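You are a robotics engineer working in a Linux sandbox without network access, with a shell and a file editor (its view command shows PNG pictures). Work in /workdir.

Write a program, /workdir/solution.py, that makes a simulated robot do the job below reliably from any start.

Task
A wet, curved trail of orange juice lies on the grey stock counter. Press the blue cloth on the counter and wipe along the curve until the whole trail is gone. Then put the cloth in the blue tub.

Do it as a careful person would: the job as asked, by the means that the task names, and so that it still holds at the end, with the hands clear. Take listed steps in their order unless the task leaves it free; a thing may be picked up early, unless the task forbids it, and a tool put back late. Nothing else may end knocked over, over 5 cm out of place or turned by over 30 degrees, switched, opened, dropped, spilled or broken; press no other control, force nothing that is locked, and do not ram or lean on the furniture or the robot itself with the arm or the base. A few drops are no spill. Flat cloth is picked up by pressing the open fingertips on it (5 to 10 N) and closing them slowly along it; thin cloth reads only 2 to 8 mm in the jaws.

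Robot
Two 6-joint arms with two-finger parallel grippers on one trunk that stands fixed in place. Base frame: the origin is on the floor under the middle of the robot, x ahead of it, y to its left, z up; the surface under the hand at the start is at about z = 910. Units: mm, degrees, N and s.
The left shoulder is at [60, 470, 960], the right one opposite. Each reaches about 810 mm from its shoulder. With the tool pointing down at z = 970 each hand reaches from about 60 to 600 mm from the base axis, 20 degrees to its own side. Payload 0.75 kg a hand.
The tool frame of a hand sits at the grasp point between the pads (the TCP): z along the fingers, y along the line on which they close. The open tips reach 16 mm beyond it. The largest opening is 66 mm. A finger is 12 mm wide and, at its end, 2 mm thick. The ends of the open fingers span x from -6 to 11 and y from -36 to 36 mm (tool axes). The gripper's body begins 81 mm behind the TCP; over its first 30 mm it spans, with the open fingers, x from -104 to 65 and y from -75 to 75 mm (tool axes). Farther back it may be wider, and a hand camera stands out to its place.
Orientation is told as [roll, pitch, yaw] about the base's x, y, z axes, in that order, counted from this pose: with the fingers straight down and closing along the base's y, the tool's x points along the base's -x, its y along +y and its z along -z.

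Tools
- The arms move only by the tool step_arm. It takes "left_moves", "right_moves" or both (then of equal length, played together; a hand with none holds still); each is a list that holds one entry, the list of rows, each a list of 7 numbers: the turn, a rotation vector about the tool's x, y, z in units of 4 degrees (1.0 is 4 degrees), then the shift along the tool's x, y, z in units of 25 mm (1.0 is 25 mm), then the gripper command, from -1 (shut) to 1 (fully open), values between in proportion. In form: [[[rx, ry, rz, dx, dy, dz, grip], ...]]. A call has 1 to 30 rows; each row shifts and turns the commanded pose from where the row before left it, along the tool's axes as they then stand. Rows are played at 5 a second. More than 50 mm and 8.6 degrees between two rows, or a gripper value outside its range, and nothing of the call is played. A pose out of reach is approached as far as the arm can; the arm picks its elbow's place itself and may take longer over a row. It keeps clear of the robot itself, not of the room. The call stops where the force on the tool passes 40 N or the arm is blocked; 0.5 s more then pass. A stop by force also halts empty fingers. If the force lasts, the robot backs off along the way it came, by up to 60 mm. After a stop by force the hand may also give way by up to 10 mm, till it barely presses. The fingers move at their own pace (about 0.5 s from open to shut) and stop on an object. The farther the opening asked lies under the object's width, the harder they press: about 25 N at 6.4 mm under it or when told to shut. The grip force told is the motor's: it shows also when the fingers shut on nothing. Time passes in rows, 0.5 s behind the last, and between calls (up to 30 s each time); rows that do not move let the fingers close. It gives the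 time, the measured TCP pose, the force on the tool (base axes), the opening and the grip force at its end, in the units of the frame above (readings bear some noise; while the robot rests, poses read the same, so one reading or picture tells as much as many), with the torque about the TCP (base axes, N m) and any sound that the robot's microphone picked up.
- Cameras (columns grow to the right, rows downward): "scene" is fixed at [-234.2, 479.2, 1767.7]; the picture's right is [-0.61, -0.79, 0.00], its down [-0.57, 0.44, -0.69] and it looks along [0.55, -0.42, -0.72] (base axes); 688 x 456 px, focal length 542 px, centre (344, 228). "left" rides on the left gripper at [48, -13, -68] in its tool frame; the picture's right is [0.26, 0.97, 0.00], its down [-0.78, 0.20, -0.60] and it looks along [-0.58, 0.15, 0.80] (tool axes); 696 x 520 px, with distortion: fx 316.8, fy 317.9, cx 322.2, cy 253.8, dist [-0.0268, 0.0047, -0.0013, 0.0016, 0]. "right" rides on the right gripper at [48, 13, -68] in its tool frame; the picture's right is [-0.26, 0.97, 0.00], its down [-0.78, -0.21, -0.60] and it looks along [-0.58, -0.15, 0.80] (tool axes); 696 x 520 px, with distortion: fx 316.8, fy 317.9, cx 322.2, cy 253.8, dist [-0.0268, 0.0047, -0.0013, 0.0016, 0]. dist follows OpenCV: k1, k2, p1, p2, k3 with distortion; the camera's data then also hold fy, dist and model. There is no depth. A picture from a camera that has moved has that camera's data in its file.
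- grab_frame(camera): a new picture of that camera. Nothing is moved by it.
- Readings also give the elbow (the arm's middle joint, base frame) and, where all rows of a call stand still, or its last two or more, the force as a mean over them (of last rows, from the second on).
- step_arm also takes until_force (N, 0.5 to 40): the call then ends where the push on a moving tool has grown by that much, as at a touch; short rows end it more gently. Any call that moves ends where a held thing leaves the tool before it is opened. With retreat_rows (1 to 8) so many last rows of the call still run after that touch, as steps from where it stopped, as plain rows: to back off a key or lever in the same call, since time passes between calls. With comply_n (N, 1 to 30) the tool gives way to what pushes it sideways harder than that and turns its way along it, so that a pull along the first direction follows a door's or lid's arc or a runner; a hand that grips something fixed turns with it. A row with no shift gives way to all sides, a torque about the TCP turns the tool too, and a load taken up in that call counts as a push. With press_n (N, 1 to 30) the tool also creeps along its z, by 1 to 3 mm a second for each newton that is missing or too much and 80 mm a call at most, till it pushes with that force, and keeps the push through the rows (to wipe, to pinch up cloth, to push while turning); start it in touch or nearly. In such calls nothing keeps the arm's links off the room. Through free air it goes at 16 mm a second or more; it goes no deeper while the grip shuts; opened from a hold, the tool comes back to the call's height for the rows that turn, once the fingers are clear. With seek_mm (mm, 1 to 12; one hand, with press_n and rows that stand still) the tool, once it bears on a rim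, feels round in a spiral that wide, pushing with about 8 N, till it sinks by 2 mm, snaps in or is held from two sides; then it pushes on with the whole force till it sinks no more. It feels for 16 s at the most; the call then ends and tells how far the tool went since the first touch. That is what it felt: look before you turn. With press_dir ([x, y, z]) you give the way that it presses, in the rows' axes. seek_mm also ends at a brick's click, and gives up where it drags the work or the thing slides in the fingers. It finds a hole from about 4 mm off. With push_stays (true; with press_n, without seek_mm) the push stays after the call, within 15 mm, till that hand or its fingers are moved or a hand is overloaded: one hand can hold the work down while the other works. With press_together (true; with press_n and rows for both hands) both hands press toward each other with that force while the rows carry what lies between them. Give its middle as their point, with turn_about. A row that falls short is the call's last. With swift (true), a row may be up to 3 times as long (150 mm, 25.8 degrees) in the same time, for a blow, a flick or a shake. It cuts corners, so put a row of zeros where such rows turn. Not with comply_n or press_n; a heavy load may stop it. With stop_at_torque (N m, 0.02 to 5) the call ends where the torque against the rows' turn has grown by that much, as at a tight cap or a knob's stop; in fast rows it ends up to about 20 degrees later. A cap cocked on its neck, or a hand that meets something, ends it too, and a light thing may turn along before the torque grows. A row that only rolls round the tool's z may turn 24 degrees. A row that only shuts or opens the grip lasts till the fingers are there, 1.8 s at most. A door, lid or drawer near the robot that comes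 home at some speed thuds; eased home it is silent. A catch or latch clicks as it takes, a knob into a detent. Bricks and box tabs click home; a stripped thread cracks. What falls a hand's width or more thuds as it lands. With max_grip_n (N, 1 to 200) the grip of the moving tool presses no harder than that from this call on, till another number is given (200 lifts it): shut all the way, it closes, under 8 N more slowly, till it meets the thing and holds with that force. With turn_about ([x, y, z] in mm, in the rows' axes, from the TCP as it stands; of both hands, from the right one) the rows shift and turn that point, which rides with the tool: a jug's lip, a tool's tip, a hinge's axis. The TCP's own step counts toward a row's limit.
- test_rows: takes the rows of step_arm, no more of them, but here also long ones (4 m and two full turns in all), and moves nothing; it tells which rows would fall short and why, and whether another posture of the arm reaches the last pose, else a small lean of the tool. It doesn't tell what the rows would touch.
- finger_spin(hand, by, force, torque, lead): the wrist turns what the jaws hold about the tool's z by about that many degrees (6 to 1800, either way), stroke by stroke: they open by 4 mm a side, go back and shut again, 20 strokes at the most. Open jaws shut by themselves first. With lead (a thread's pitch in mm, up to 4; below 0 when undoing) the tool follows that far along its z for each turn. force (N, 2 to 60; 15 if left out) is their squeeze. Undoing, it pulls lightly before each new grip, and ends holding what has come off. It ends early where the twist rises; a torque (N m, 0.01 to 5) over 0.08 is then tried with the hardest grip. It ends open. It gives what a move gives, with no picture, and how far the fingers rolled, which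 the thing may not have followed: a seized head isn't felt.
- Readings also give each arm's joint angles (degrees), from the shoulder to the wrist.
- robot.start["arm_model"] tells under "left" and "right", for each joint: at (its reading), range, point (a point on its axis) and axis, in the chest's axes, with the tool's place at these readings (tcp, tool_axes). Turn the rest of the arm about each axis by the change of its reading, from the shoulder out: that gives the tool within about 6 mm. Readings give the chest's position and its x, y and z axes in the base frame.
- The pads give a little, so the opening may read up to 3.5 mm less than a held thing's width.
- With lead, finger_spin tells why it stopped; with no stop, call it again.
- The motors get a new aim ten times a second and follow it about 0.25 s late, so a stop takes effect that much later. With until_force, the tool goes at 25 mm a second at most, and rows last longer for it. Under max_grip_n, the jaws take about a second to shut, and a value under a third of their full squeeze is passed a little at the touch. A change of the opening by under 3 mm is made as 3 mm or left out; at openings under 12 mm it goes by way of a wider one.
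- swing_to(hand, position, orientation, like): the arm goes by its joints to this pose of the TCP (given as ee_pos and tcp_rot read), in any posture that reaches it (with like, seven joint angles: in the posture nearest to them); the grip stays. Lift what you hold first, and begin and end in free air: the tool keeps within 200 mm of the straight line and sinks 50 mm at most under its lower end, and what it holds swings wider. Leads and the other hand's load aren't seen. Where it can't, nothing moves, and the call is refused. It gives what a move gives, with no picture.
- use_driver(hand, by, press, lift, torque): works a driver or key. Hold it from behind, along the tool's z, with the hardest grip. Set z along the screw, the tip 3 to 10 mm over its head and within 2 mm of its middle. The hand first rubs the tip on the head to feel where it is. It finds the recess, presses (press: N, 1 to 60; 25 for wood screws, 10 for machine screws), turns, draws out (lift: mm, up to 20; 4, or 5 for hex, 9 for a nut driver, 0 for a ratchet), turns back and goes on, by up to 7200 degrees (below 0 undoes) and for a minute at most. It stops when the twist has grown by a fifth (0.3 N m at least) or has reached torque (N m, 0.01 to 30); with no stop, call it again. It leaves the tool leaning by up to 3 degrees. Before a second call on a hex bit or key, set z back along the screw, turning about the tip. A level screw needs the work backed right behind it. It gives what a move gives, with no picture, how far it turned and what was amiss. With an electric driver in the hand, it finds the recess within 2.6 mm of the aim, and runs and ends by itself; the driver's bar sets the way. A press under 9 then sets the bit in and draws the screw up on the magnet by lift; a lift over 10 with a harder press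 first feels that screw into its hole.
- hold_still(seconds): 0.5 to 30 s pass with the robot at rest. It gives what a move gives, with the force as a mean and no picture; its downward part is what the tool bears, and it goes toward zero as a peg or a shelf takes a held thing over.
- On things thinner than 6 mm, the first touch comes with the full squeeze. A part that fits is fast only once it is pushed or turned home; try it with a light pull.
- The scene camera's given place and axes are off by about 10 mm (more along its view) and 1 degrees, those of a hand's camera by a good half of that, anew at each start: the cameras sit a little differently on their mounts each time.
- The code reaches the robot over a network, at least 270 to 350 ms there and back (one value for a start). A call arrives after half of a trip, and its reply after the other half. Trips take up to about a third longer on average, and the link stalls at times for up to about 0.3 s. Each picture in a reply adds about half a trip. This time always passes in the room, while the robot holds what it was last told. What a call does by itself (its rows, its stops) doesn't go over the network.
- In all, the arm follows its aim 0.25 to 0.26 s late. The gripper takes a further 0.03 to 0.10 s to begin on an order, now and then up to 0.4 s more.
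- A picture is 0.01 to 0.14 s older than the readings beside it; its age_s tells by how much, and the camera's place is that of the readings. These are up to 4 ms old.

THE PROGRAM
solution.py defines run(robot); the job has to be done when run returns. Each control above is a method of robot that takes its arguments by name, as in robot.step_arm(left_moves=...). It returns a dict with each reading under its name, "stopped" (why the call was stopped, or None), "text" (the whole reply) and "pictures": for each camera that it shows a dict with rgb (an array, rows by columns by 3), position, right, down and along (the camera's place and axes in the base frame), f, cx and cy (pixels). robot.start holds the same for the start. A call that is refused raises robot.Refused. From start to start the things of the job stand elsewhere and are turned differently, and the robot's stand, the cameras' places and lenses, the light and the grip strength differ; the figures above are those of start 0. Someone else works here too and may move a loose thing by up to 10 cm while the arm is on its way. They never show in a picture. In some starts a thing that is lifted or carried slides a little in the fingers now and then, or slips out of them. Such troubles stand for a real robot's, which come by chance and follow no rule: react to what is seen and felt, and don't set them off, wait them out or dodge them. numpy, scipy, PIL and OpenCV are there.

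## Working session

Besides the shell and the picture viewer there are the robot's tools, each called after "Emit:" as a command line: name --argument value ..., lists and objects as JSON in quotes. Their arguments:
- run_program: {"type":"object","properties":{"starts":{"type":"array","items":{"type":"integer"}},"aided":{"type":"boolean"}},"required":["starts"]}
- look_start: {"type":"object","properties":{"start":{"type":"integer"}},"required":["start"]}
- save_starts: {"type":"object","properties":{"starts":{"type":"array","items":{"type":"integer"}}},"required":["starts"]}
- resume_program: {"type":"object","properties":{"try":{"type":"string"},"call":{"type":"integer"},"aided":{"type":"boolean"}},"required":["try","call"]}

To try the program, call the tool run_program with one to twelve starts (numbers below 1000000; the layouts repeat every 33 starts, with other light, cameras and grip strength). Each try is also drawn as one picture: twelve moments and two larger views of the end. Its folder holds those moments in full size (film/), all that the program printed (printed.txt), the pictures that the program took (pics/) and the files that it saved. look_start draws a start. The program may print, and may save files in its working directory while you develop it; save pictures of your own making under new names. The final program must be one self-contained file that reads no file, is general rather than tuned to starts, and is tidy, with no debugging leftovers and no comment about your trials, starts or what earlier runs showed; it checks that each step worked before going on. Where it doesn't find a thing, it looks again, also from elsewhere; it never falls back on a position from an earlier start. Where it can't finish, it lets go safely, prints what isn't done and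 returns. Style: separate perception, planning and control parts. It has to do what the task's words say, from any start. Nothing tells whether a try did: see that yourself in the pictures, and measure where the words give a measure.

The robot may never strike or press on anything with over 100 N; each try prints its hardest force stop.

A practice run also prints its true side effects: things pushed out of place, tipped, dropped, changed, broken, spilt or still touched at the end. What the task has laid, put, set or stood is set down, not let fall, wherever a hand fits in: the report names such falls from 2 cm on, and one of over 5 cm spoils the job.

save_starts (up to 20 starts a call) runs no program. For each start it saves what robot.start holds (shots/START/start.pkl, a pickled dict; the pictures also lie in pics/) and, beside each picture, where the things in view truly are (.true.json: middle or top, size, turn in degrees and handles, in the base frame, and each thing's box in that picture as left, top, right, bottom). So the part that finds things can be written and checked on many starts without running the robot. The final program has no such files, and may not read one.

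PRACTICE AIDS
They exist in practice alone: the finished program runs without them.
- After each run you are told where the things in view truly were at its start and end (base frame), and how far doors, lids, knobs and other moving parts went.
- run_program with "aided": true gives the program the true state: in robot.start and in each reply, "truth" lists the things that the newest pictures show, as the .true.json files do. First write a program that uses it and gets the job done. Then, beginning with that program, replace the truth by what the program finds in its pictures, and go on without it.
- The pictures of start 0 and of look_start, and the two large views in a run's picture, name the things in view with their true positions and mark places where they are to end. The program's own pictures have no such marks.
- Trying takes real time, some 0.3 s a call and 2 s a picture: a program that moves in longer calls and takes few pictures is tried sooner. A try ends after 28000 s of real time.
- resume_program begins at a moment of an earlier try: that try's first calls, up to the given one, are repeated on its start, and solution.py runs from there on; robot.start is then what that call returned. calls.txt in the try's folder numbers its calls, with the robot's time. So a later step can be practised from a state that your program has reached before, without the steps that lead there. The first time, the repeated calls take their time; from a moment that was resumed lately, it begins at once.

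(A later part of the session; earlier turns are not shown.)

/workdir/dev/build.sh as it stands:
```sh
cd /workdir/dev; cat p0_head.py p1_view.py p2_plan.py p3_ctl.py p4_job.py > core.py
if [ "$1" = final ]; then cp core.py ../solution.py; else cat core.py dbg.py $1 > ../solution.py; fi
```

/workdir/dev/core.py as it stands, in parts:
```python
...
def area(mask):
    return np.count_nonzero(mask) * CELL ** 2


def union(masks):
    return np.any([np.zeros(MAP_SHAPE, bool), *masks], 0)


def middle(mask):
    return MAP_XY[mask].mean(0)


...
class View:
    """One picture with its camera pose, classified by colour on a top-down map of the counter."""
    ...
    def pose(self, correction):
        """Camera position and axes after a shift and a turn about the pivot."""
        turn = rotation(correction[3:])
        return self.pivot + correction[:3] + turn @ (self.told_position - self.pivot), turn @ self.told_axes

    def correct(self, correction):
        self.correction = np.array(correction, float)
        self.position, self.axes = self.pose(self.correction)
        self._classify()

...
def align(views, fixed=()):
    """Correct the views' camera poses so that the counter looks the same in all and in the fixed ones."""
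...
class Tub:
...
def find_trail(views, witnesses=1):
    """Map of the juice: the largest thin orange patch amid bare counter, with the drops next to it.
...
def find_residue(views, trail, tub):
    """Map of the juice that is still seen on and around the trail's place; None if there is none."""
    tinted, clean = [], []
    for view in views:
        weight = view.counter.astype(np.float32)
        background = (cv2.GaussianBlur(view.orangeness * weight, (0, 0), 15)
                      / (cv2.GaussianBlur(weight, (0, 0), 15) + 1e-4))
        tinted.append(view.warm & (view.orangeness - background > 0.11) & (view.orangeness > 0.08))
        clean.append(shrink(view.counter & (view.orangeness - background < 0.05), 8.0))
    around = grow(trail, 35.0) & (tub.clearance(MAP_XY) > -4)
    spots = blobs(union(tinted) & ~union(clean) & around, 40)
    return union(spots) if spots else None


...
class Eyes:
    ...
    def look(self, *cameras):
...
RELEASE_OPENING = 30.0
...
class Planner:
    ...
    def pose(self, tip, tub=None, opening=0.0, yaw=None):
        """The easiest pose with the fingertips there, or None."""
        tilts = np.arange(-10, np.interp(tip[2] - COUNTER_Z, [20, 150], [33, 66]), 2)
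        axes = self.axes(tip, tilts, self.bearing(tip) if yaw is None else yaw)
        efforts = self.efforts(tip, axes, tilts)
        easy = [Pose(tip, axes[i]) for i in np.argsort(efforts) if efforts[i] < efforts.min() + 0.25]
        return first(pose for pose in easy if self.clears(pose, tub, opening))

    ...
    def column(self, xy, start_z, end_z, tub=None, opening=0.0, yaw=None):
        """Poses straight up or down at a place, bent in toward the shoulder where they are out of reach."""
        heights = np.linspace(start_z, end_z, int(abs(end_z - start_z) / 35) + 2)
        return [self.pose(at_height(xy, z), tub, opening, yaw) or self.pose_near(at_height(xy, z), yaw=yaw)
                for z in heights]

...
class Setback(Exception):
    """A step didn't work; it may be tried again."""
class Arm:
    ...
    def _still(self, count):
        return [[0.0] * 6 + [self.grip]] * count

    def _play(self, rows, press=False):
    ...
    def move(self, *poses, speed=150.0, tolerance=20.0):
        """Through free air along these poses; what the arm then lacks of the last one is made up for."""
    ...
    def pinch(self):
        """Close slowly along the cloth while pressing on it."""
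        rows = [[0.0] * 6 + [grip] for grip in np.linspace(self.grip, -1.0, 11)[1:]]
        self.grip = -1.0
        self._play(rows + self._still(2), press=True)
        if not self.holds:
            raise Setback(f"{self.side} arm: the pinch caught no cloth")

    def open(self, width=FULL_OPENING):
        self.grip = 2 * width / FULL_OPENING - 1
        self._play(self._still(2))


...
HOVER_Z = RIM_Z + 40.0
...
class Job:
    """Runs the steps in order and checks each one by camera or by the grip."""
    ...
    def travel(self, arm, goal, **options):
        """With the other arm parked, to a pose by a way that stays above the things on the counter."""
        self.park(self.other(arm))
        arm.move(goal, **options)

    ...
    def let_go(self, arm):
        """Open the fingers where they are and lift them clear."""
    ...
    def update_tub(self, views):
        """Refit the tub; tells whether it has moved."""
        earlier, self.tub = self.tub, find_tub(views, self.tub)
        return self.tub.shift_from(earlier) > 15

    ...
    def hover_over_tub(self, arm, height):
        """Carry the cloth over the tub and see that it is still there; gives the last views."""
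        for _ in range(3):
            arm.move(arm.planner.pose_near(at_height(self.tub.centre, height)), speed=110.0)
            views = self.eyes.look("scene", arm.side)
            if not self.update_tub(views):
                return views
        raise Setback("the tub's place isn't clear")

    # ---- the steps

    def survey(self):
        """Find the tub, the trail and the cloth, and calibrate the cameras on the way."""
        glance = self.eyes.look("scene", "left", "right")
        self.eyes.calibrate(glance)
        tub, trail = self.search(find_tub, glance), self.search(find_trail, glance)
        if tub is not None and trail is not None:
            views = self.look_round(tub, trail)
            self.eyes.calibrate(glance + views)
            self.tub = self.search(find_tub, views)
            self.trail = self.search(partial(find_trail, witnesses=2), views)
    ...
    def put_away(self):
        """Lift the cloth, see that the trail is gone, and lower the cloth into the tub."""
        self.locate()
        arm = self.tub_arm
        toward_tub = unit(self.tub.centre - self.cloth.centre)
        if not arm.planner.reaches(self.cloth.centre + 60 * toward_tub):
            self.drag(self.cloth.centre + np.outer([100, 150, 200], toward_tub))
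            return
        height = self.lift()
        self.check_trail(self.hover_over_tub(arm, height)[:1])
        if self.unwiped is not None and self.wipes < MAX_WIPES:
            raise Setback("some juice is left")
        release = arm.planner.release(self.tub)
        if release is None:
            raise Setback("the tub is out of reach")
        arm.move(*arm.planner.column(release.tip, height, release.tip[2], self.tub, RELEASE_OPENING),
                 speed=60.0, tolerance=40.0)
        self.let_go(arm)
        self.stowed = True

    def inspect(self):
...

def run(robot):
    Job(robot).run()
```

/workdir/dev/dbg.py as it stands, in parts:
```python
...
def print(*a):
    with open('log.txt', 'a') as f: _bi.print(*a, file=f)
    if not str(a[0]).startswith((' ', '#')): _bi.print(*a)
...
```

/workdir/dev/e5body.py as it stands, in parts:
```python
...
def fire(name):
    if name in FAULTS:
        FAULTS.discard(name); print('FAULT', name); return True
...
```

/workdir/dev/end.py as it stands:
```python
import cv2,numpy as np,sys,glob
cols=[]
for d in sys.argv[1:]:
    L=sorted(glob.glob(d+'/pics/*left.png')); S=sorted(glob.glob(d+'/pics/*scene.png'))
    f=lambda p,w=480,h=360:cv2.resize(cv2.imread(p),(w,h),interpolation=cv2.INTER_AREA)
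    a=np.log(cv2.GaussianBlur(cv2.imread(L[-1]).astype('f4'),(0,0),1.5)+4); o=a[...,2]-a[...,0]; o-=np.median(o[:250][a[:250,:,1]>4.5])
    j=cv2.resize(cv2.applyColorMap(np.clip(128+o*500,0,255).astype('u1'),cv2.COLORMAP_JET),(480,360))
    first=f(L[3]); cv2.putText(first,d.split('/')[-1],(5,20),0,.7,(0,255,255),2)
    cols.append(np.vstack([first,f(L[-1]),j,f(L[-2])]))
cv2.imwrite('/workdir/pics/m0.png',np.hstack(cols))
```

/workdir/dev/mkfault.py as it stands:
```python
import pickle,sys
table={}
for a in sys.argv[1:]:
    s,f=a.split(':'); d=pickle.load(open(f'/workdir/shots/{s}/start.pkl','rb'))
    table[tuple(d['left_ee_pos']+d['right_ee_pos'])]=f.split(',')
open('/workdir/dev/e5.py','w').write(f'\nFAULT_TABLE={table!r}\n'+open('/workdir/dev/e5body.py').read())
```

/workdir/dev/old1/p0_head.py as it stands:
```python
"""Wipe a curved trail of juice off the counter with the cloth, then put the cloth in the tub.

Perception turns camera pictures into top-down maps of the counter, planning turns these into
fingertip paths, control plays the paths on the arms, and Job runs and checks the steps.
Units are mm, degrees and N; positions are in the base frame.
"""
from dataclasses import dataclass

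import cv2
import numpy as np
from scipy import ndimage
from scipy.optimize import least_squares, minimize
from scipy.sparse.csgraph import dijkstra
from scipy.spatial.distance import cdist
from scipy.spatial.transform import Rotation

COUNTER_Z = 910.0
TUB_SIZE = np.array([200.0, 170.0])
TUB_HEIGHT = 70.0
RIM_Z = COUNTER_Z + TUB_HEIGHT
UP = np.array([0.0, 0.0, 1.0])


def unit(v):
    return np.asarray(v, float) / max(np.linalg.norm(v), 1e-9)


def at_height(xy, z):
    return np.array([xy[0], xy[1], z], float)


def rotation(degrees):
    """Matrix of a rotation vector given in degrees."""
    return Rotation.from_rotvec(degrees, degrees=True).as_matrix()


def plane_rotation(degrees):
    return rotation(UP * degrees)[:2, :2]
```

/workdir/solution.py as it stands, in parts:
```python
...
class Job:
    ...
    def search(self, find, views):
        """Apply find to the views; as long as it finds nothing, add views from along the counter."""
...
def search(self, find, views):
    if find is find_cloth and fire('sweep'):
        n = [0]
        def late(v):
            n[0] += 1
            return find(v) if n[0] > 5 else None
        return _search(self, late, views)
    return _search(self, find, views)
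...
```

View /workdir/pics/m0.png

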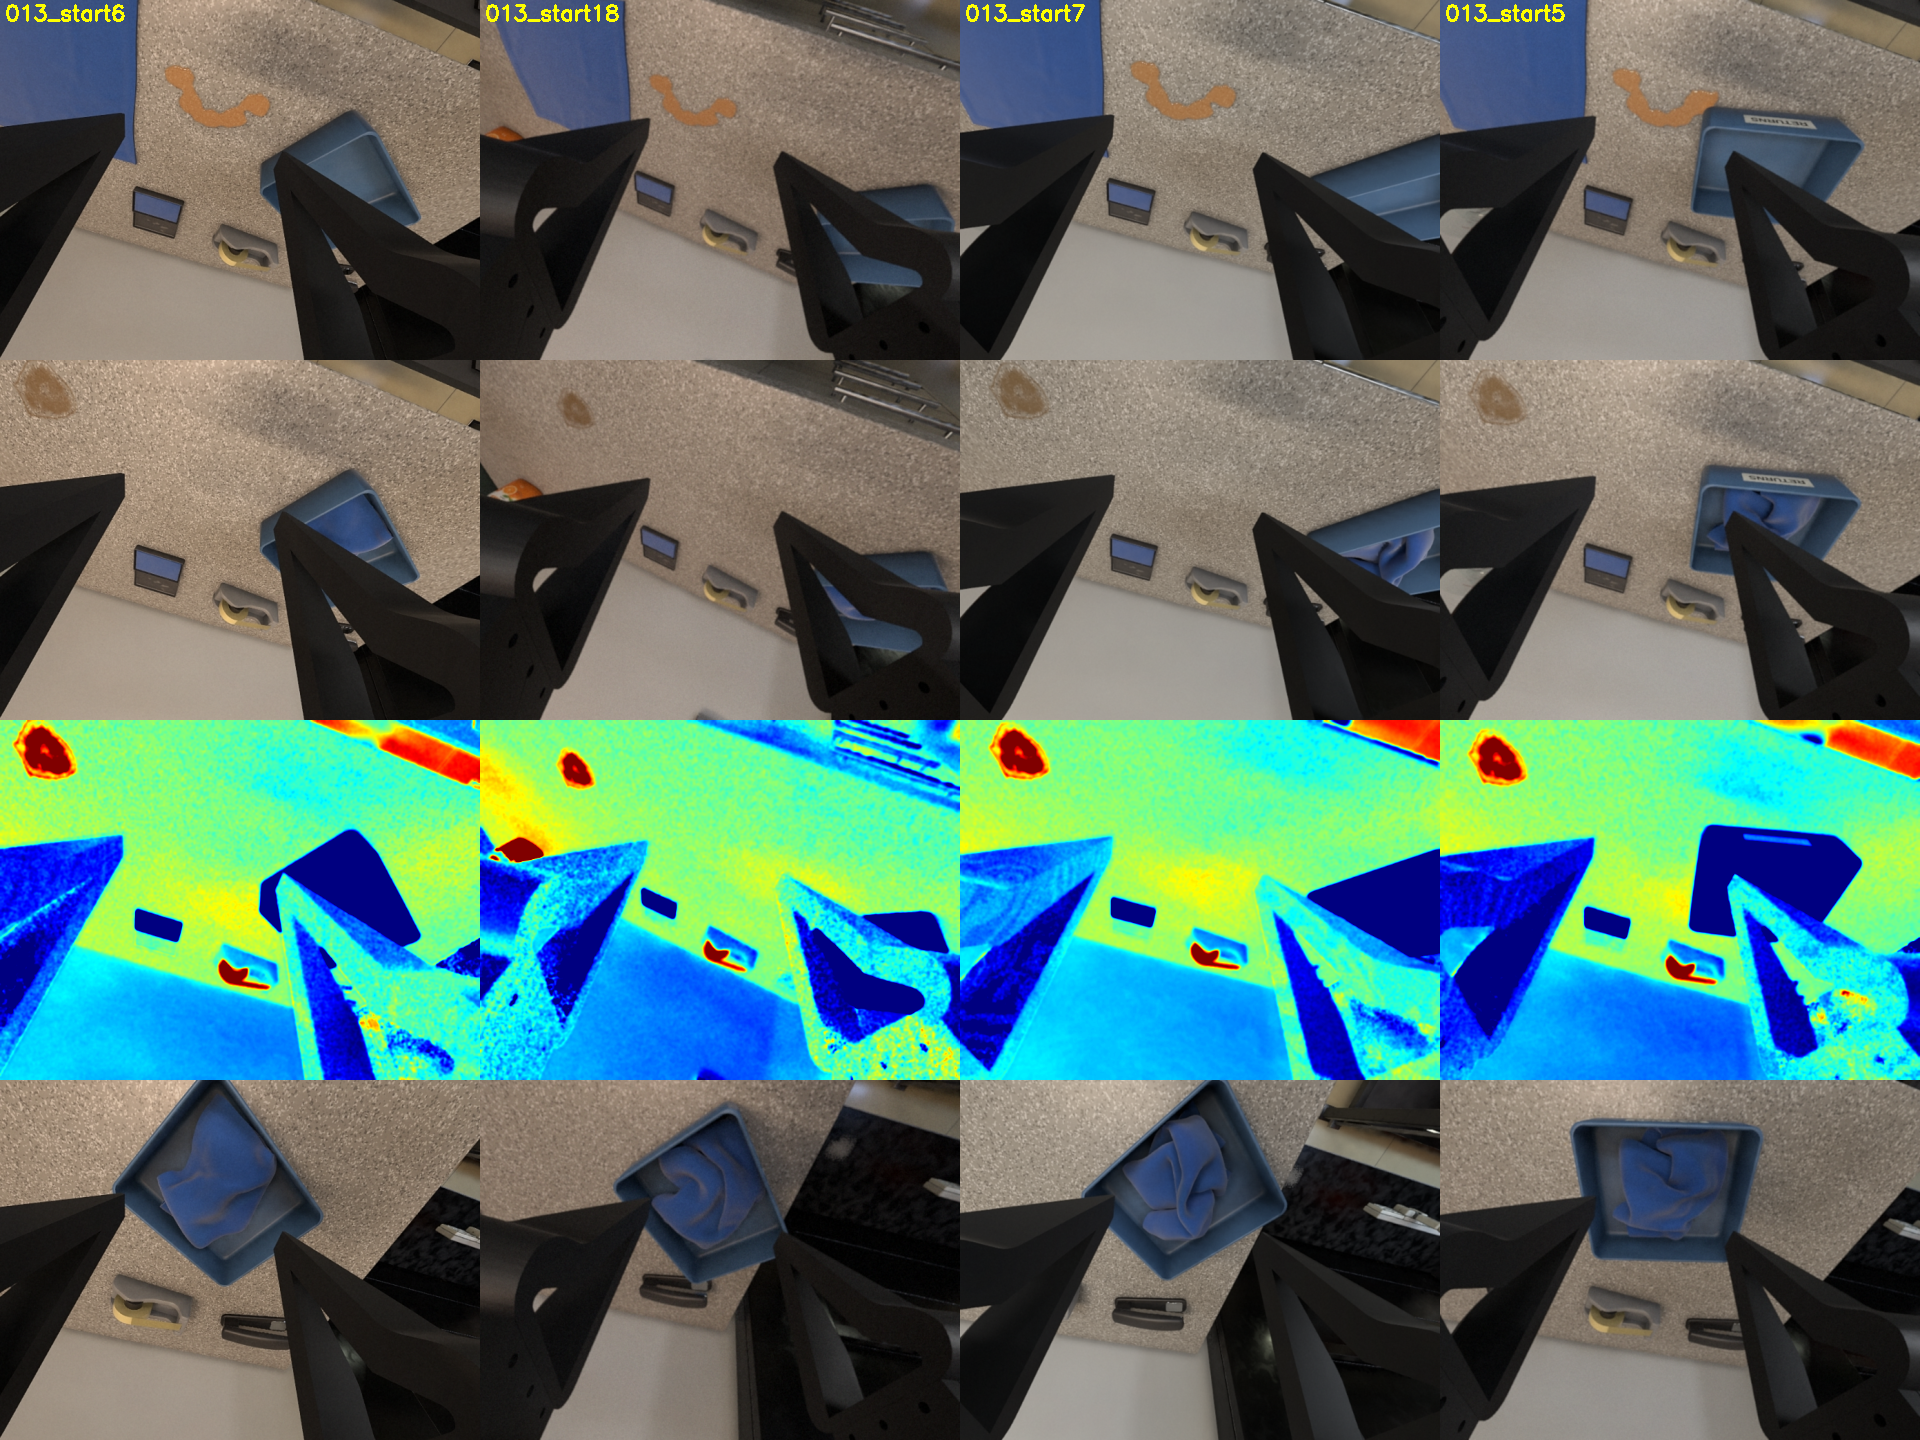

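```bash
cd /workdir/dev; cat sv.py | head -30; cat > t7.py <<'E'
import sys,glob,pickle,re,numpy as np
from core import *
import core
def load(d,n):
    p=pickle.load(open(f'{d}/view{n:02d}.pkl','rb')); v=View(p['camera'],p['picture'],p['correction'],p['pivot'],p['limbs']); v.anchored=p['anchored']; return v
ob=core.blobs
for d in sys.argv[1:]:
    N=len(glob.glob(d+'/view*.pkl'))
    g=[load(d,n) for n in range(1,8)]
    # survey views get their final alignment again
    core.align([g[0],g[1],g[2],g[4],g[6]])
    for v in (g[3],g[5]): v.correct(g[0].correction)
    trail=find_trail(g[3:],2)
    log=open(d+'/log.txt').read()
    m=re.findall(r'# inspect: tub \[ *([-\d.]+) +([-\d.]+)\] (\d+)',log)[-1]
    tub=Tub(np.array([float(m[0]),float(m[1])]),float(m[2]))
    out=[]
    for vs in ([load(d,N-5)],[load(d,n) for n in range(N-3,N+1)]):
        core.blobs=lambda m,a:ob(m,4)
        r=find_residue(vs,trail,tub); core.blobs=ob
        out.append([] if r is None else [(area(b),tuple(middle(b).round())) for b in ob(r,4)][:3])
    print(d.split('/')[-1],[ [(int(a),int(p[0]),int(p[1])) for a,p in o] for o in out],flush=True)
E
python3 t7.py ../runs/01[0-3]_*
```

```text
from core import *
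import pickle,sys
def lv(d,n):
    k=pickle.load(open(f'{d}/view{n:02d}.pkl','rb')); v=View(k['camera'],k['picture'],k['correction'],k['pivot'],k['limbs']); v.anchored=k.get('anchored',True); return v
def show(v):
    o=v.top.copy()*.5; o[v.counter]=(150,150,150); o[v.cloth]=(0,0,255); o[v.tub]=(0,255,255); o[v.juice]=(255,128,0); o[~v.seen]=0
    im=cv2.resize(v.picture['rgb'],(440,330))
    return np.hstack([im,o[:,150:680]]).astype('u1')
if __name__=='__main__':
    d=sys.argv[1]; ims=[show(lv(d,int(n))) for n in sys.argv[2:]]
    if len(ims)%2: ims.append(ims[0]*0)
    cv2.imwrite('/workdir/pics/m0.png',np.vstack([np.hstack(ims[i:i+2]) for i in range(0,len(ims),2)])[...,::-1])Traceback (most recent call last):
  File "/workdir/dev/t7.py", line 14, in <module>
    log=open(d+'/log.txt').read()
        ~~~~^^^^^^^^^^^^^^
FileNotFoundError: [Errno 2] No such file or directory: '../runs/010_start0/log.txt'
```

```bash
cd /workdir/dev; python3 t7.py ../runs/01[1-3]_*
```

```text
011_start34 [[], []]
011_start35 [[], []]
011_start37 [[], []]
011_start38 [[], []]
011_start39 [[], []]
011_start40 [[], []]
011_start41 [[], []]
011_start42 [[], []]
011_start43 [[], []]
011_start47 [[], []]
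011_start49 [[], []]
011_start50 [[], []]
012_start12 [[], []]
012_start13 [[], []]
012_start15 [[], []]
012_start19 [[], []]
012_start3 [[], []]
013_start18 [[], []]
013_start5 [[], []]
013_start6 [[], []]
013_start7 [[], []]
```

```bash
cd /workdir; python3 - <<'E'
import cv2,glob,numpy as np
ims=[]
for d,(x,y) in (('runs/011_start38',(415,148)),('runs/010_start5',(400,155)),('runs/013_start5',(392,155))):
    L=sorted(glob.glob(d+'/pics/*left.png'))
    col=[]
    for p in (L[3],L[-1]):
        a=cv2.imread(p)[y-35:y+35,x-50:x+50]
        col.append(cv2.resize(a,None,fx=5,fy=5,interpolation=cv2.INTER_CUBIC))
    ims.append(np.vstack(col))
cv2.imwrite('pics/m1.png',np.hstack(ims))
E
```

```text
(no output)
```

View /workdir/pics/m1.png

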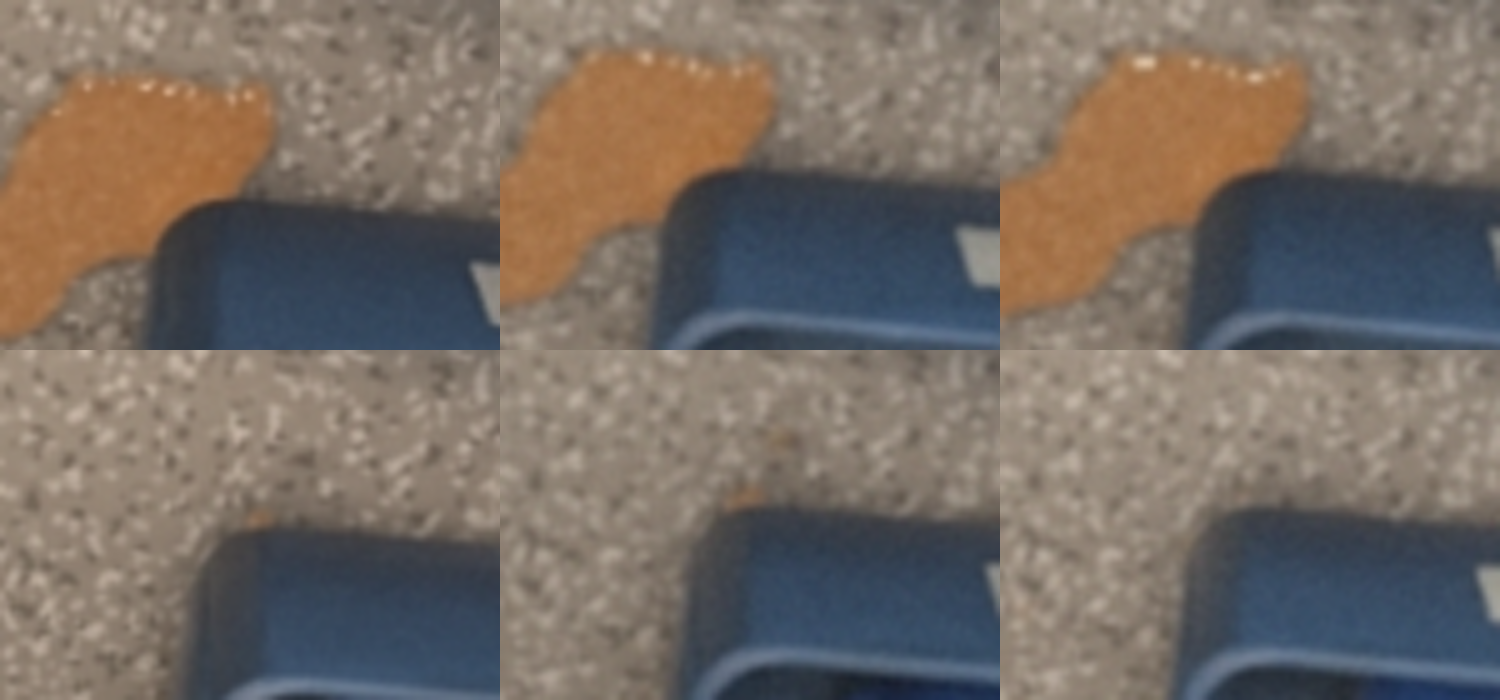

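```bash
cd /workdir/dev; mkdir -p old2; cp p?_*.py old2/; python3 - <<'E'
def sub(f,a,b):
    s=open(f).read(); assert s.count(a)==1,(f,a); open(f,'w').write(s.replace(a,b))
sub('p1_view.py','~union(clean) & around, 40)','~union(clean) & around, 20)')
sub('p3_ctl.py','''        self._play(rows + self._still(2), press=True)
        if not self.holds:''','''        try:
            self._play(rows + self._still(2), press=True)
        except Setback:  # A fold that gives way between the fingers ends the call before they are shut.
            self._play(self._still(6), press=True)
        if not self.holds:''')
sub('p4_job.py','''"""With the other arm parked, to a pose by a way that stays above the things on the counter."""''','''"""Park the other arm, then move to this pose."""''')
sub('p4_job.py','''        raise Setback("the tub's place isn't clear")
''','''        raise Setback("the tub's place isn't clear")

    def lower_into_tub(self, arm, height):
        """Lower the cloth and let go, with one more look at the tub before the fingers pass its rim."""
        arm.move(*arm.planner.column(self.tub.centre, height, HOVER_Z), speed=60.0, tolerance=40.0)
        self.update_tub(self.eyes.look("scene"))
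        release = arm.planner.release(self.tub)
        if release is None:
            raise Setback("the tub is out of reach")
        arm.move(*arm.planner.column(release.tip, HOVER_Z, release.tip[2], self.tub, RELEASE_OPENING),
                 speed=60.0, tolerance=40.0)
        self.let_go(arm)
''')
sub('p4_job.py','''        release = arm.planner.release(self.tub)
        if release is None:
            raise Setback("the tub is out of reach")
        arm.move(*arm.planner.column(release.tip, height, release.tip[2], self.tub, RELEASE_OPENING),
                 speed=60.0, tolerance=40.0)
        self.let_go(arm)
        self.stowed = True
''','''        self.lower_into_tub(arm, height)
        self.stowed = True
''')
s=open('e5body.py').read()
s=s.replace("def run(robot):","""_low = Job.lower_into_tub
def low(self, arm, height):
    if fire('latemove'):
        self.tub = Tub(self.tub.centre + np.array([-45.0, -70.0]), self.tub.yaw)
    return _low(self, arm, height)
Job.lower_into_tub = low
def run(robot):""")
open('e5body.py','w').write(s)
E
python3 mkfault.py 1:latemove 2:liftdrop 4:none 9:none 17:liftdrop,latemove; sh build.sh e5.py; python3 -c "import core"; python3 -m pyflakes core.py 2>&1 | head; awk 'length>120{print FILENAME": "FNR}' core.py
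```

```text
python3.13: No module named pyflakes
```

Emit:
run_program --starts '[1,2,4,9,17]'

```text
start 1: the program ran to its end; ended at 169 s after 81 calls; force stops 0; side effects: none; picture: runs/014_start1/film.png
truly, at the start (base frame, mm): microfibre cloth middle [401.0, -121.0, 913.0], its own corners [[248.0, 20.0, 913.0], [260.0, -264.0, 913.0], [546.0, -257.0, 913.0], [534.0, 27.0, 915.0]], 100% lying open; returns tub middle [349.0, 563.0, 945.0], turned 171.0 degrees; lid middle [680.0, -400.0, 1149.0], turned -100.0 degrees; cleaner bottle middle [680.0, -400.0, 1034.0], turned -100.0 degrees
truly, at the end (base frame, mm): microfibre cloth middle [352.0, 569.0, 940.0], its own corners [[434.0, 510.0, 920.0], [442.0, 551.0, 930.0], [433.0, 627.0, 921.0], [344.0, 592.0, 919.0]], 23% lying open; returns tub middle [349.0, 563.0, 945.0], turned 171.0 degrees; lid middle [680.0, -400.0, 1149.0], turned -100.0 degrees; cleaner bottle middle [680.0, -400.0, 1034.0], turned -100.0 degrees; ink pad middle [670.0, 80.0, 918.0], turned -90.0 degrees
truly, parts that move: stapler arm turns from 0 (shut) to 9 (open) degrees: -0 at the start, -0 to -0 on the way, -0 at the end; top stock counter drawer slides from 0 (shut) to 475 (open) mm: 0 at the start, 0 to 0 on the way, 0 at the end; left stock counter cupboard door turns from 0 (shut) to 94 (open) degrees: 0 at the start, 0 to 0 on the way, 0 at the end; second stock counter drawer slides from 0 (shut) to 475 (open) mm: 0 at the start, 0 to 0 on the way, 0 at the end
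faults {'latemove'}
FAULT latemove
Done: the trail is gone and the cloth is in the tub.

start 2: the program ran to its end; ended at 157 s after 73 calls; force stops 0; side effects: none; picture: runs/014_start2/film.png
truly, at the start (base frame, mm): microfibre cloth middle [401.0, -121.0, 913.0], its own corners [[248.0, 20.0, 913.0], [260.0, -264.0, 913.0], [546.0, -257.0, 913.0], [534.0, 27.0, 915.0]], 100% lying open; returns tub middle [346.0, 513.0, 945.0], turned 101.0 degrees; lid middle [680.0, -400.0, 1149.0], turned -100.0 degrees; cleaner bottle middle [680.0, -400.0, 1034.0], turned -100.0 degrees
truly, at the end (base frame, mm): microfibre cloth middle [349.0, 512.0, 939.0], its own corners [[329.0, 446.0, 922.0], [379.0, 474.0, 930.0], [430.0, 493.0, 918.0], [380.0, 519.0, 916.0]], 21% lying open; returns tub middle [346.0, 513.0, 945.0], turned 101.0 degrees; lid middle [680.0, -400.0, 1149.0], turned -100.0 degrees; cleaner bottle middle [680.0, -400.0, 1034.0], turned -100.0 degrees; ink pad middle [670.0, 80.0, 918.0], turned -90.0 degrees
truly, parts that move: top stock counter drawer slides from 0 (shut) to 475 (open) mm: 0 at the start, 0 to 0 on the way, 0 at the end; stapler arm turns from 0 (shut) to 9 (open) degrees: -0 at the start, -0 to -0 on the way, -0 at the end; second stock counter drawer slides from 0 (shut) to 475 (open) mm: 0 at the start, 0 to 0 on the way, 0 at the end
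faults {'liftdrop'}
FAULT liftdrop
Setback: injected slip
Done: the trail is gone and the cloth is in the tub.

start 4: the program ran to its end; ended at 109 s after 50 calls; force stops 0; side effects: none; picture: runs/014_start4/film.png
truly, at the start (base frame, mm): microfibre cloth middle [401.0, -121.0, 913.0], its own corners [[248.0, 20.0, 913.0], [260.0, -264.0, 913.0], [546.0, -257.0, 913.0], [534.0, 27.0, 915.0]], 100% lying open; returns tub middle [477.0, 430.0, 945.0], turned 167.0 degrees; lid middle [680.0, -400.0, 1149.0], turned -100.0 degrees; cleaner bottle middle [680.0, -400.0, 1034.0], turned -100.0 degrees; ink pad middle [670.0, 80.0, 918.0], turned -90.0 degrees; tape dispenser middle [670.0, 300.0, 946.0], turned -96.0 degrees
truly, at the end (base frame, mm): microfibre cloth middle [469.0, 415.0, 938.0], its own corners [[386.0, 452.0, 918.0], [475.0, 409.0, 916.0], [511.0, 375.0, 917.0], [469.0, 433.0, 916.0]], 25% lying open; returns tub middle [477.0, 430.0, 945.0], turned 167.0 degrees; lid middle [680.0, -400.0, 1149.0], turned -100.0 degrees; cleaner bottle middle [680.0, -400.0, 1034.0], turned -100.0 degrees; ink pad middle [670.0, 80.0, 918.0], turned -90.0 degrees
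truly, parts that move: stapler arm turns from 0 (shut) to 9 (open) degrees: -0 at the start, -0 to -0 on the way, -0 at the end; light switch rocker turns from -7 (shut) to 7 (open) degrees: 7 at the start, 7 to 7 on the way, 7 at the end
faults {'none'}
Done: the trail is gone and the cloth is in the tub.

start 9: the program ran to its end; ended at 113 s after 50 calls; force stops 0; side effects: none; picture: runs/014_start9/film.png
truly, at the start (base frame, mm): microfibre cloth middle [401.0, -121.0, 913.0], its own corners [[248.0, 20.0, 913.0], [260.0, -264.0, 913.0], [546.0, -257.0, 913.0], [534.0, 27.0, 915.0]], 100% lying open; returns tub middle [503.0, 499.0, 945.0], turned -13.0 degrees; lid middle [680.0, -400.0, 1149.0], turned -100.0 degrees; cleaner bottle middle [680.0, -400.0, 1034.0], turned -100.0 degrees; ink pad middle [670.0, 80.0, 918.0], turned -90.0 degrees
truly, at the end (base frame, mm): microfibre cloth middle [503.0, 487.0, 940.0], its own corners [[435.0, 477.0, 916.0], [521.0, 473.0, 917.0], [554.0, 448.0, 916.0], [488.0, 512.0, 917.0]], 22% lying open; returns tub middle [503.0, 499.0, 945.0], turned -13.0 degrees; lid middle [680.0, -400.0, 1149.0], turned -100.0 degrees; cleaner bottle middle [680.0, -400.0, 1034.0], turned -100.0 degrees; ink pad middle [670.0, 80.0, 918.0], turned -90.0 degrees
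truly, parts that move: stapler arm turns from 0 (shut) to 9 (open) degrees: -0 at the start, -0 to -0 on the way, -0 at the end; top stock counter drawer slides from 0 (shut) to 475 (open) mm: 0 at the start, 0 to 0 on the way, 0 at the end; light switch rocker turns from -7 (shut) to 7 (open) degrees: 7 at the start, 7 to 7 on the way, 7 at the end; left stock counter cupboard door turns from 0 (shut) to 94 (open) degrees: 0 at the start, 0 to 0 on the way, 0 at the end; second stock counter drawer slides from 0 (shut) to 475 (open) mm: 0 at the start, 0 to 0 on the way, 0 at the end
faults {'none'}
Done: the trail is gone and the cloth is in the tub.

start 17: the program ran to its end; ended at 225 s after 105 calls; force stops 0; side effects: none; picture: runs/014_start17/film.png
truly, at the start (base frame, mm): microfibre cloth middle [401.0, -171.0, 913.0], its own corners [[248.0, -30.0, 913.0], [260.0, -314.0, 913.0], [546.0, -307.0, 913.0], [534.0, -23.0, 915.0]], 100% lying open; returns tub middle [472.0, 316.0, 945.0], turned 83.0 degrees; measuring jug middle [640.0, -230.0, 982.0], turned 110.0 degrees
truly, at the end (base frame, mm): microfibre cloth middle [471.0, 322.0, 936.0], its own corners [[432.0, 314.0, 917.0], [497.0, 356.0, 916.0], [502.0, 322.0, 917.0], [465.0, 339.0, 917.0]], 23% lying open; returns tub middle [472.0, 316.0, 945.0], turned 83.0 degrees; lid middle [680.0, -450.0, 1149.0], turned -100.0 degrees; cleaner bottle middle [680.0, -450.0, 1034.0], turned -100.0 degrees
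truly, parts that move: stapler arm turns from 0 (shut) to 9 (open) degrees: -0 at the start, -0 to -0 on the way, -0 at the end; top stock counter drawer slides from 0 (shut) to 475 (open) mm: 0 at the start, 0 to 0 on the way, 0 at the end; left stock counter cupboard door turns from 0 (shut) to 94 (open) degrees: 0 at the start, 0 to 0 on the way, 0 at the end; second stock counter drawer slides from 0 (shut) to 475 (open) mm: 0 at the start, 0 to 0 on the way, 0 at the end; third stock counter drawer slides from 0 (shut) to 475 (open) mm: 0 at the start, 0 to 0 on the way, 0 at the end; light switch rocker turns from -7 (shut) to 7 (open) degrees: 7 at the start, 7 to 7 on the way, 7 at the end
faults {'latemove', 'liftdrop'}
FAULT liftdrop
Setback: injected slip
FAULT latemove
Done: the trail is gone and the cloth is in the tub.
```

```bash
cd /workdir; python3 dev/end.py runs/014_start1 runs/014_start2 runs/014_start4 runs/014_start9 runs/014_start17; python3 -c "
import cv2; a=cv2.imread('pics/m0.png'); cv2.imwrite('pics/m0.png',cv2.resize(a,None,fx=.7,fy=.7,interpolation=cv2.INTER_AREA))"; for s in 1 2 4 9 17; do echo == $s; grep -v '^  look' runs/014_start$s/log.txt | grep -E '^[^ ]|n=12 P|n=6 P' | cut -c1-105; done
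```

```text
== 1
faults {'latemove'}
# survey: tub [351. 560.] 171 cloth [ 409. -124.] 82656 trail 4840.0 unwiped (15, array([350., 210.])) st
  t=26 l n=12 P tip=[352. -37. 917.] aim=[352. -32. 905.] tilt=18 F=[  7. -12.  13.] w=4.4
# locate: tub [351. 560.] 171 cloth [384. 134.] 76096 trail 4840.0 unwiped None stowed False
  t=70 l n=12 P tip=[385. 132. 914.] aim=[384. 136. 902.] tilt=1 F=[ 4. -4. 12.] w=6.4
# check_trail None
FAULT latemove
# update_tub: tub [350. 557.] 170 cloth None trail 4840.0 unwiped None stowed False
# update_tub: tub [352. 563.] 171 cloth None trail 4840.0 unwiped None stowed True
# check_trail None
# inspect: tub [352. 563.] 171 cloth None trail 4840.0 unwiped None stowed False
# locate: tub [352. 563.] 171 cloth [359. 530.] 26076 trail 4840.0 unwiped None stowed False
  t=134 l n=12 P tip=[354. 535. 926.] aim=[352. 536. 914.] tilt=3 F=[ 0. -0. 12.] w=17.6
# check_trail None
# check_trail None
# inspect: tub [352. 563.] 171 cloth None trail 4840.0 unwiped None stowed True
Done: the trail is gone and the cloth is in the tub.
== 2
faults {'liftdrop'}
# survey: tub [349. 513.] 101 cloth [ 399. -125.] 83032 trail 4856.0 unwiped (15, array([346., 209.])) st
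  t=30 l n=12 P tip=[347. -37. 917.] aim=[344. -32. 905.] tilt=18 F=[ 3. -5. 12.] w=7.4
# locate: tub [349. 513.] 101 cloth [378. 129.] 74508 trail 4856.0 unwiped None stowed False
FAULT liftdrop
  t=74 l n=12 P tip=[381. 124. 913.] aim=[376. 128. 901.] tilt=2 F=[ 6. -6. 13.] w=6.2
Setback: injected slip
# locate: tub [349. 513.] 101 cloth [394. 102.] 21516 trail 4856.0 unwiped None stowed False
  t=120 l n=12 P tip=[398. 104. 928.] aim=[392. 104. 916.] tilt=4 F=[ 4. -1. 15.] w=9.0
# check_trail None
# check_trail None
# inspect: tub [349. 513.] 101 cloth None trail 4856.0 unwiped None stowed True
Done: the trail is gone and the cloth is in the tub.
== 4
faults {'none'}
# survey: tub [471. 422.] 168 cloth [ 401. -136.] 84580 trail 4904.0 unwiped (15, array([348.,  56.])) st
  t=30 l n=12 P tip=[352. -44. 916.] aim=[352. -40. 904.] tilt=20 F=[ 4. -9. 11.] w=6.9
# locate: tub [471. 422.] 168 cloth [366. 115.] 76288 trail 4904.0 unwiped None stowed False
  t=76 l n=12 P tip=[371. 110. 912.] aim=[368. 112. 900.] tilt=2 F=[ 6. -8. 14.] w=6.9
# check_trail None
# check_trail None
# inspect: tub [471. 422.] 168 cloth None trail 4904.0 unwiped None stowed True
Done: the trail is gone and the cloth is in the tub.
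== 9
faults {'none'}
# survey: tub [507. 496.] 168 cloth [ 412. -119.] 81172 trail 4692.0 unwiped (15, array([355.,  73.])) st
  t=31 l n=12 P tip=[354. -29. 917.] aim=[352. -24. 905.] tilt=18 F=[ 4. -7. 14.] w=6.2
# locate: tub [507. 496.] 168 cloth [395. 127.] 71180 trail 4692.0 unwiped None stowed False
  t=80 l n=12 P tip=[396. 122. 914.] aim=[392. 128. 902.] tilt=1 F=[ 8. -9. 17.] w=4.1
# check_trail None
# check_trail None
# inspect: tub [507. 496.] 168 cloth None trail 4692.0 unwiped None stowed True
Done: the trail is gone and the cloth is in the tub.
== 17
faults {'latemove', 'liftdrop'}
# survey: tub [470. 318.] 83 cloth [ 397. -175.] 84192 trail 4984.0 unwiped (15, array([344., 158.])) sto
  t=34 l n=12 P tip=[344. -86. 916.] aim=[344. -80. 904.] tilt=28 F=[-2.  1. 12.] w=6.7
# locate: tub [470. 318.] 83 cloth [370.  67.] 77916 trail 4984.0 unwiped None stowed False
FAULT liftdrop
  t=80 l n=12 P tip=[373.  54. 913.] aim=[368.  64. 901.] tilt=2 F=[  5. -10.  13.] w=7.8
# update_tub: tub [468. 318.] 82 cloth None trail 4984.0 unwiped None stowed False
Setback: injected slip
# locate: tub [468. 318.] 82 cloth [380.  49.] 22092 trail 4984.0 unwiped None stowed False
  t=123 l n=12 P tip=[386.  43. 921.] aim=[384.  48. 909.] tilt=8 F=[-3.  1. 10.] w=16.3
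# check_trail None
FAULT latemove
# update_tub: tub [468. 318.] 83 cloth None trail 4984.0 unwiped None stowed False
# check_trail None
# inspect: tub [468. 318.] 83 cloth None trail 4984.0 unwiped None stowed False
# locate: tub [468. 318.] 83 cloth [470. 336.] 31360 trail 4984.0 unwiped None stowed False
  t=187 l n=12 P tip=[474. 333. 923.] aim=[472. 336. 911.] tilt=2 F=[ 1. -1. 14.] w=17.9
# check_trail None
# check_trail None
# inspect: tub [468. 318.] 83 cloth None trail 4984.0 unwiped None stowed True
Done: the trail is gone and the cloth is in the tub.
```

View /workdir/pics/m0.png

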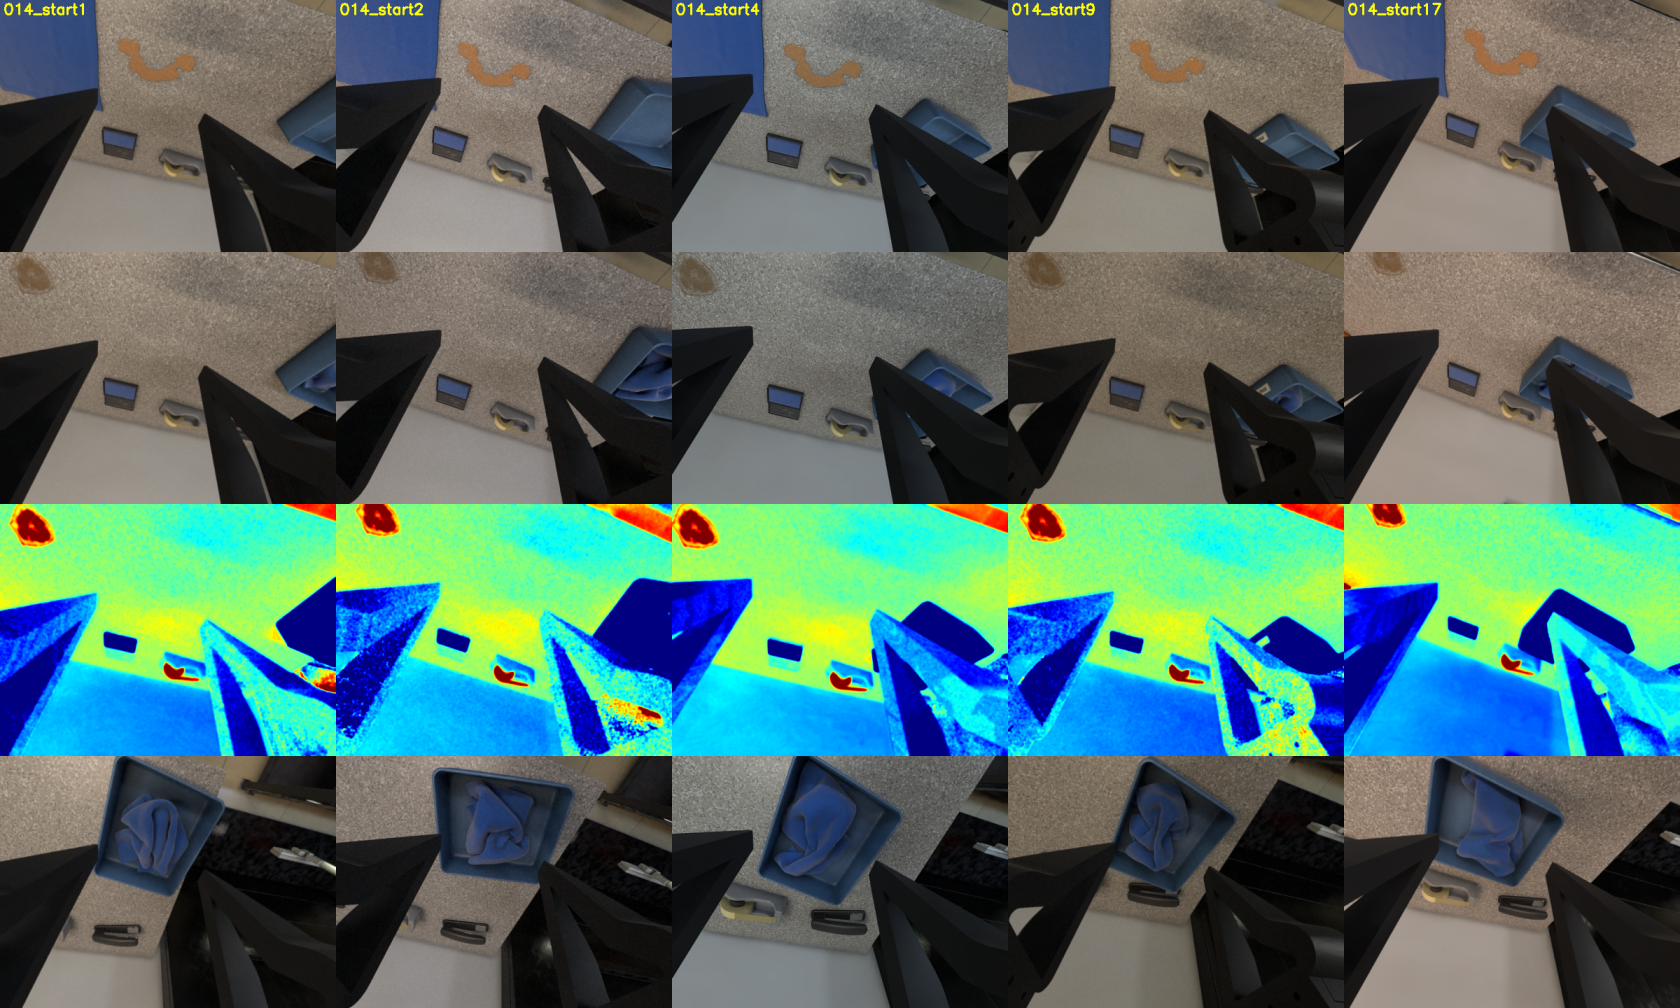

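```bash
cd /workdir/dev; sh build.sh final; cd ..; python3 - <<'E'
import ast,re,collections
s=open('solution.py').read(); t=ast.parse(s)
names=collections.Counter(re.findall(r'[A-Za-z_]\w*',s))
defs=set()
for n in ast.walk(t):
    if isinstance(n,(ast.FunctionDef,ast.ClassDef)): defs.add(n.name)
    if isinstance(n,ast.Name) and isinstance(n.ctx,ast.Store): defs.add(n.id)
    if isinstance(n,ast.Attribute) and isinstance(n.ctx,ast.Store): defs.add(n.attr)
    if isinstance(n,ast.alias): defs.add(n.asname or n.name)
    if isinstance(n,ast.arg): defs.add(n.arg)
print('used once:',[d for d in defs if names[d]<2])
print(len(s.splitlines()),'lines; longest',max(map(len,s.splitlines())))
print([l for l in s.splitlines() if re.search(r'open\(|pickle|truth|FAULT|#',l) and not l.startswith('# ==')])
E
md5sum solution.py
```

```text
used once: ['wait']
1055 lines; longest 120
['# Perception', '# Planning', '# Control', '        except Setback:  # A fold that gives way between the fingers ends the call before they are shut.', '    def open(self, width=FULL_OPENING):', '# The job', '    # ---- moving about', '        arm.open(RELEASE_OPENING)', '        arm.open()', '    # ---- looking', '    # ---- handling the cloth', '    # ---- the steps']
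9a5ca03a58e4b281e5f7173fd9b76a02  solution.py
```

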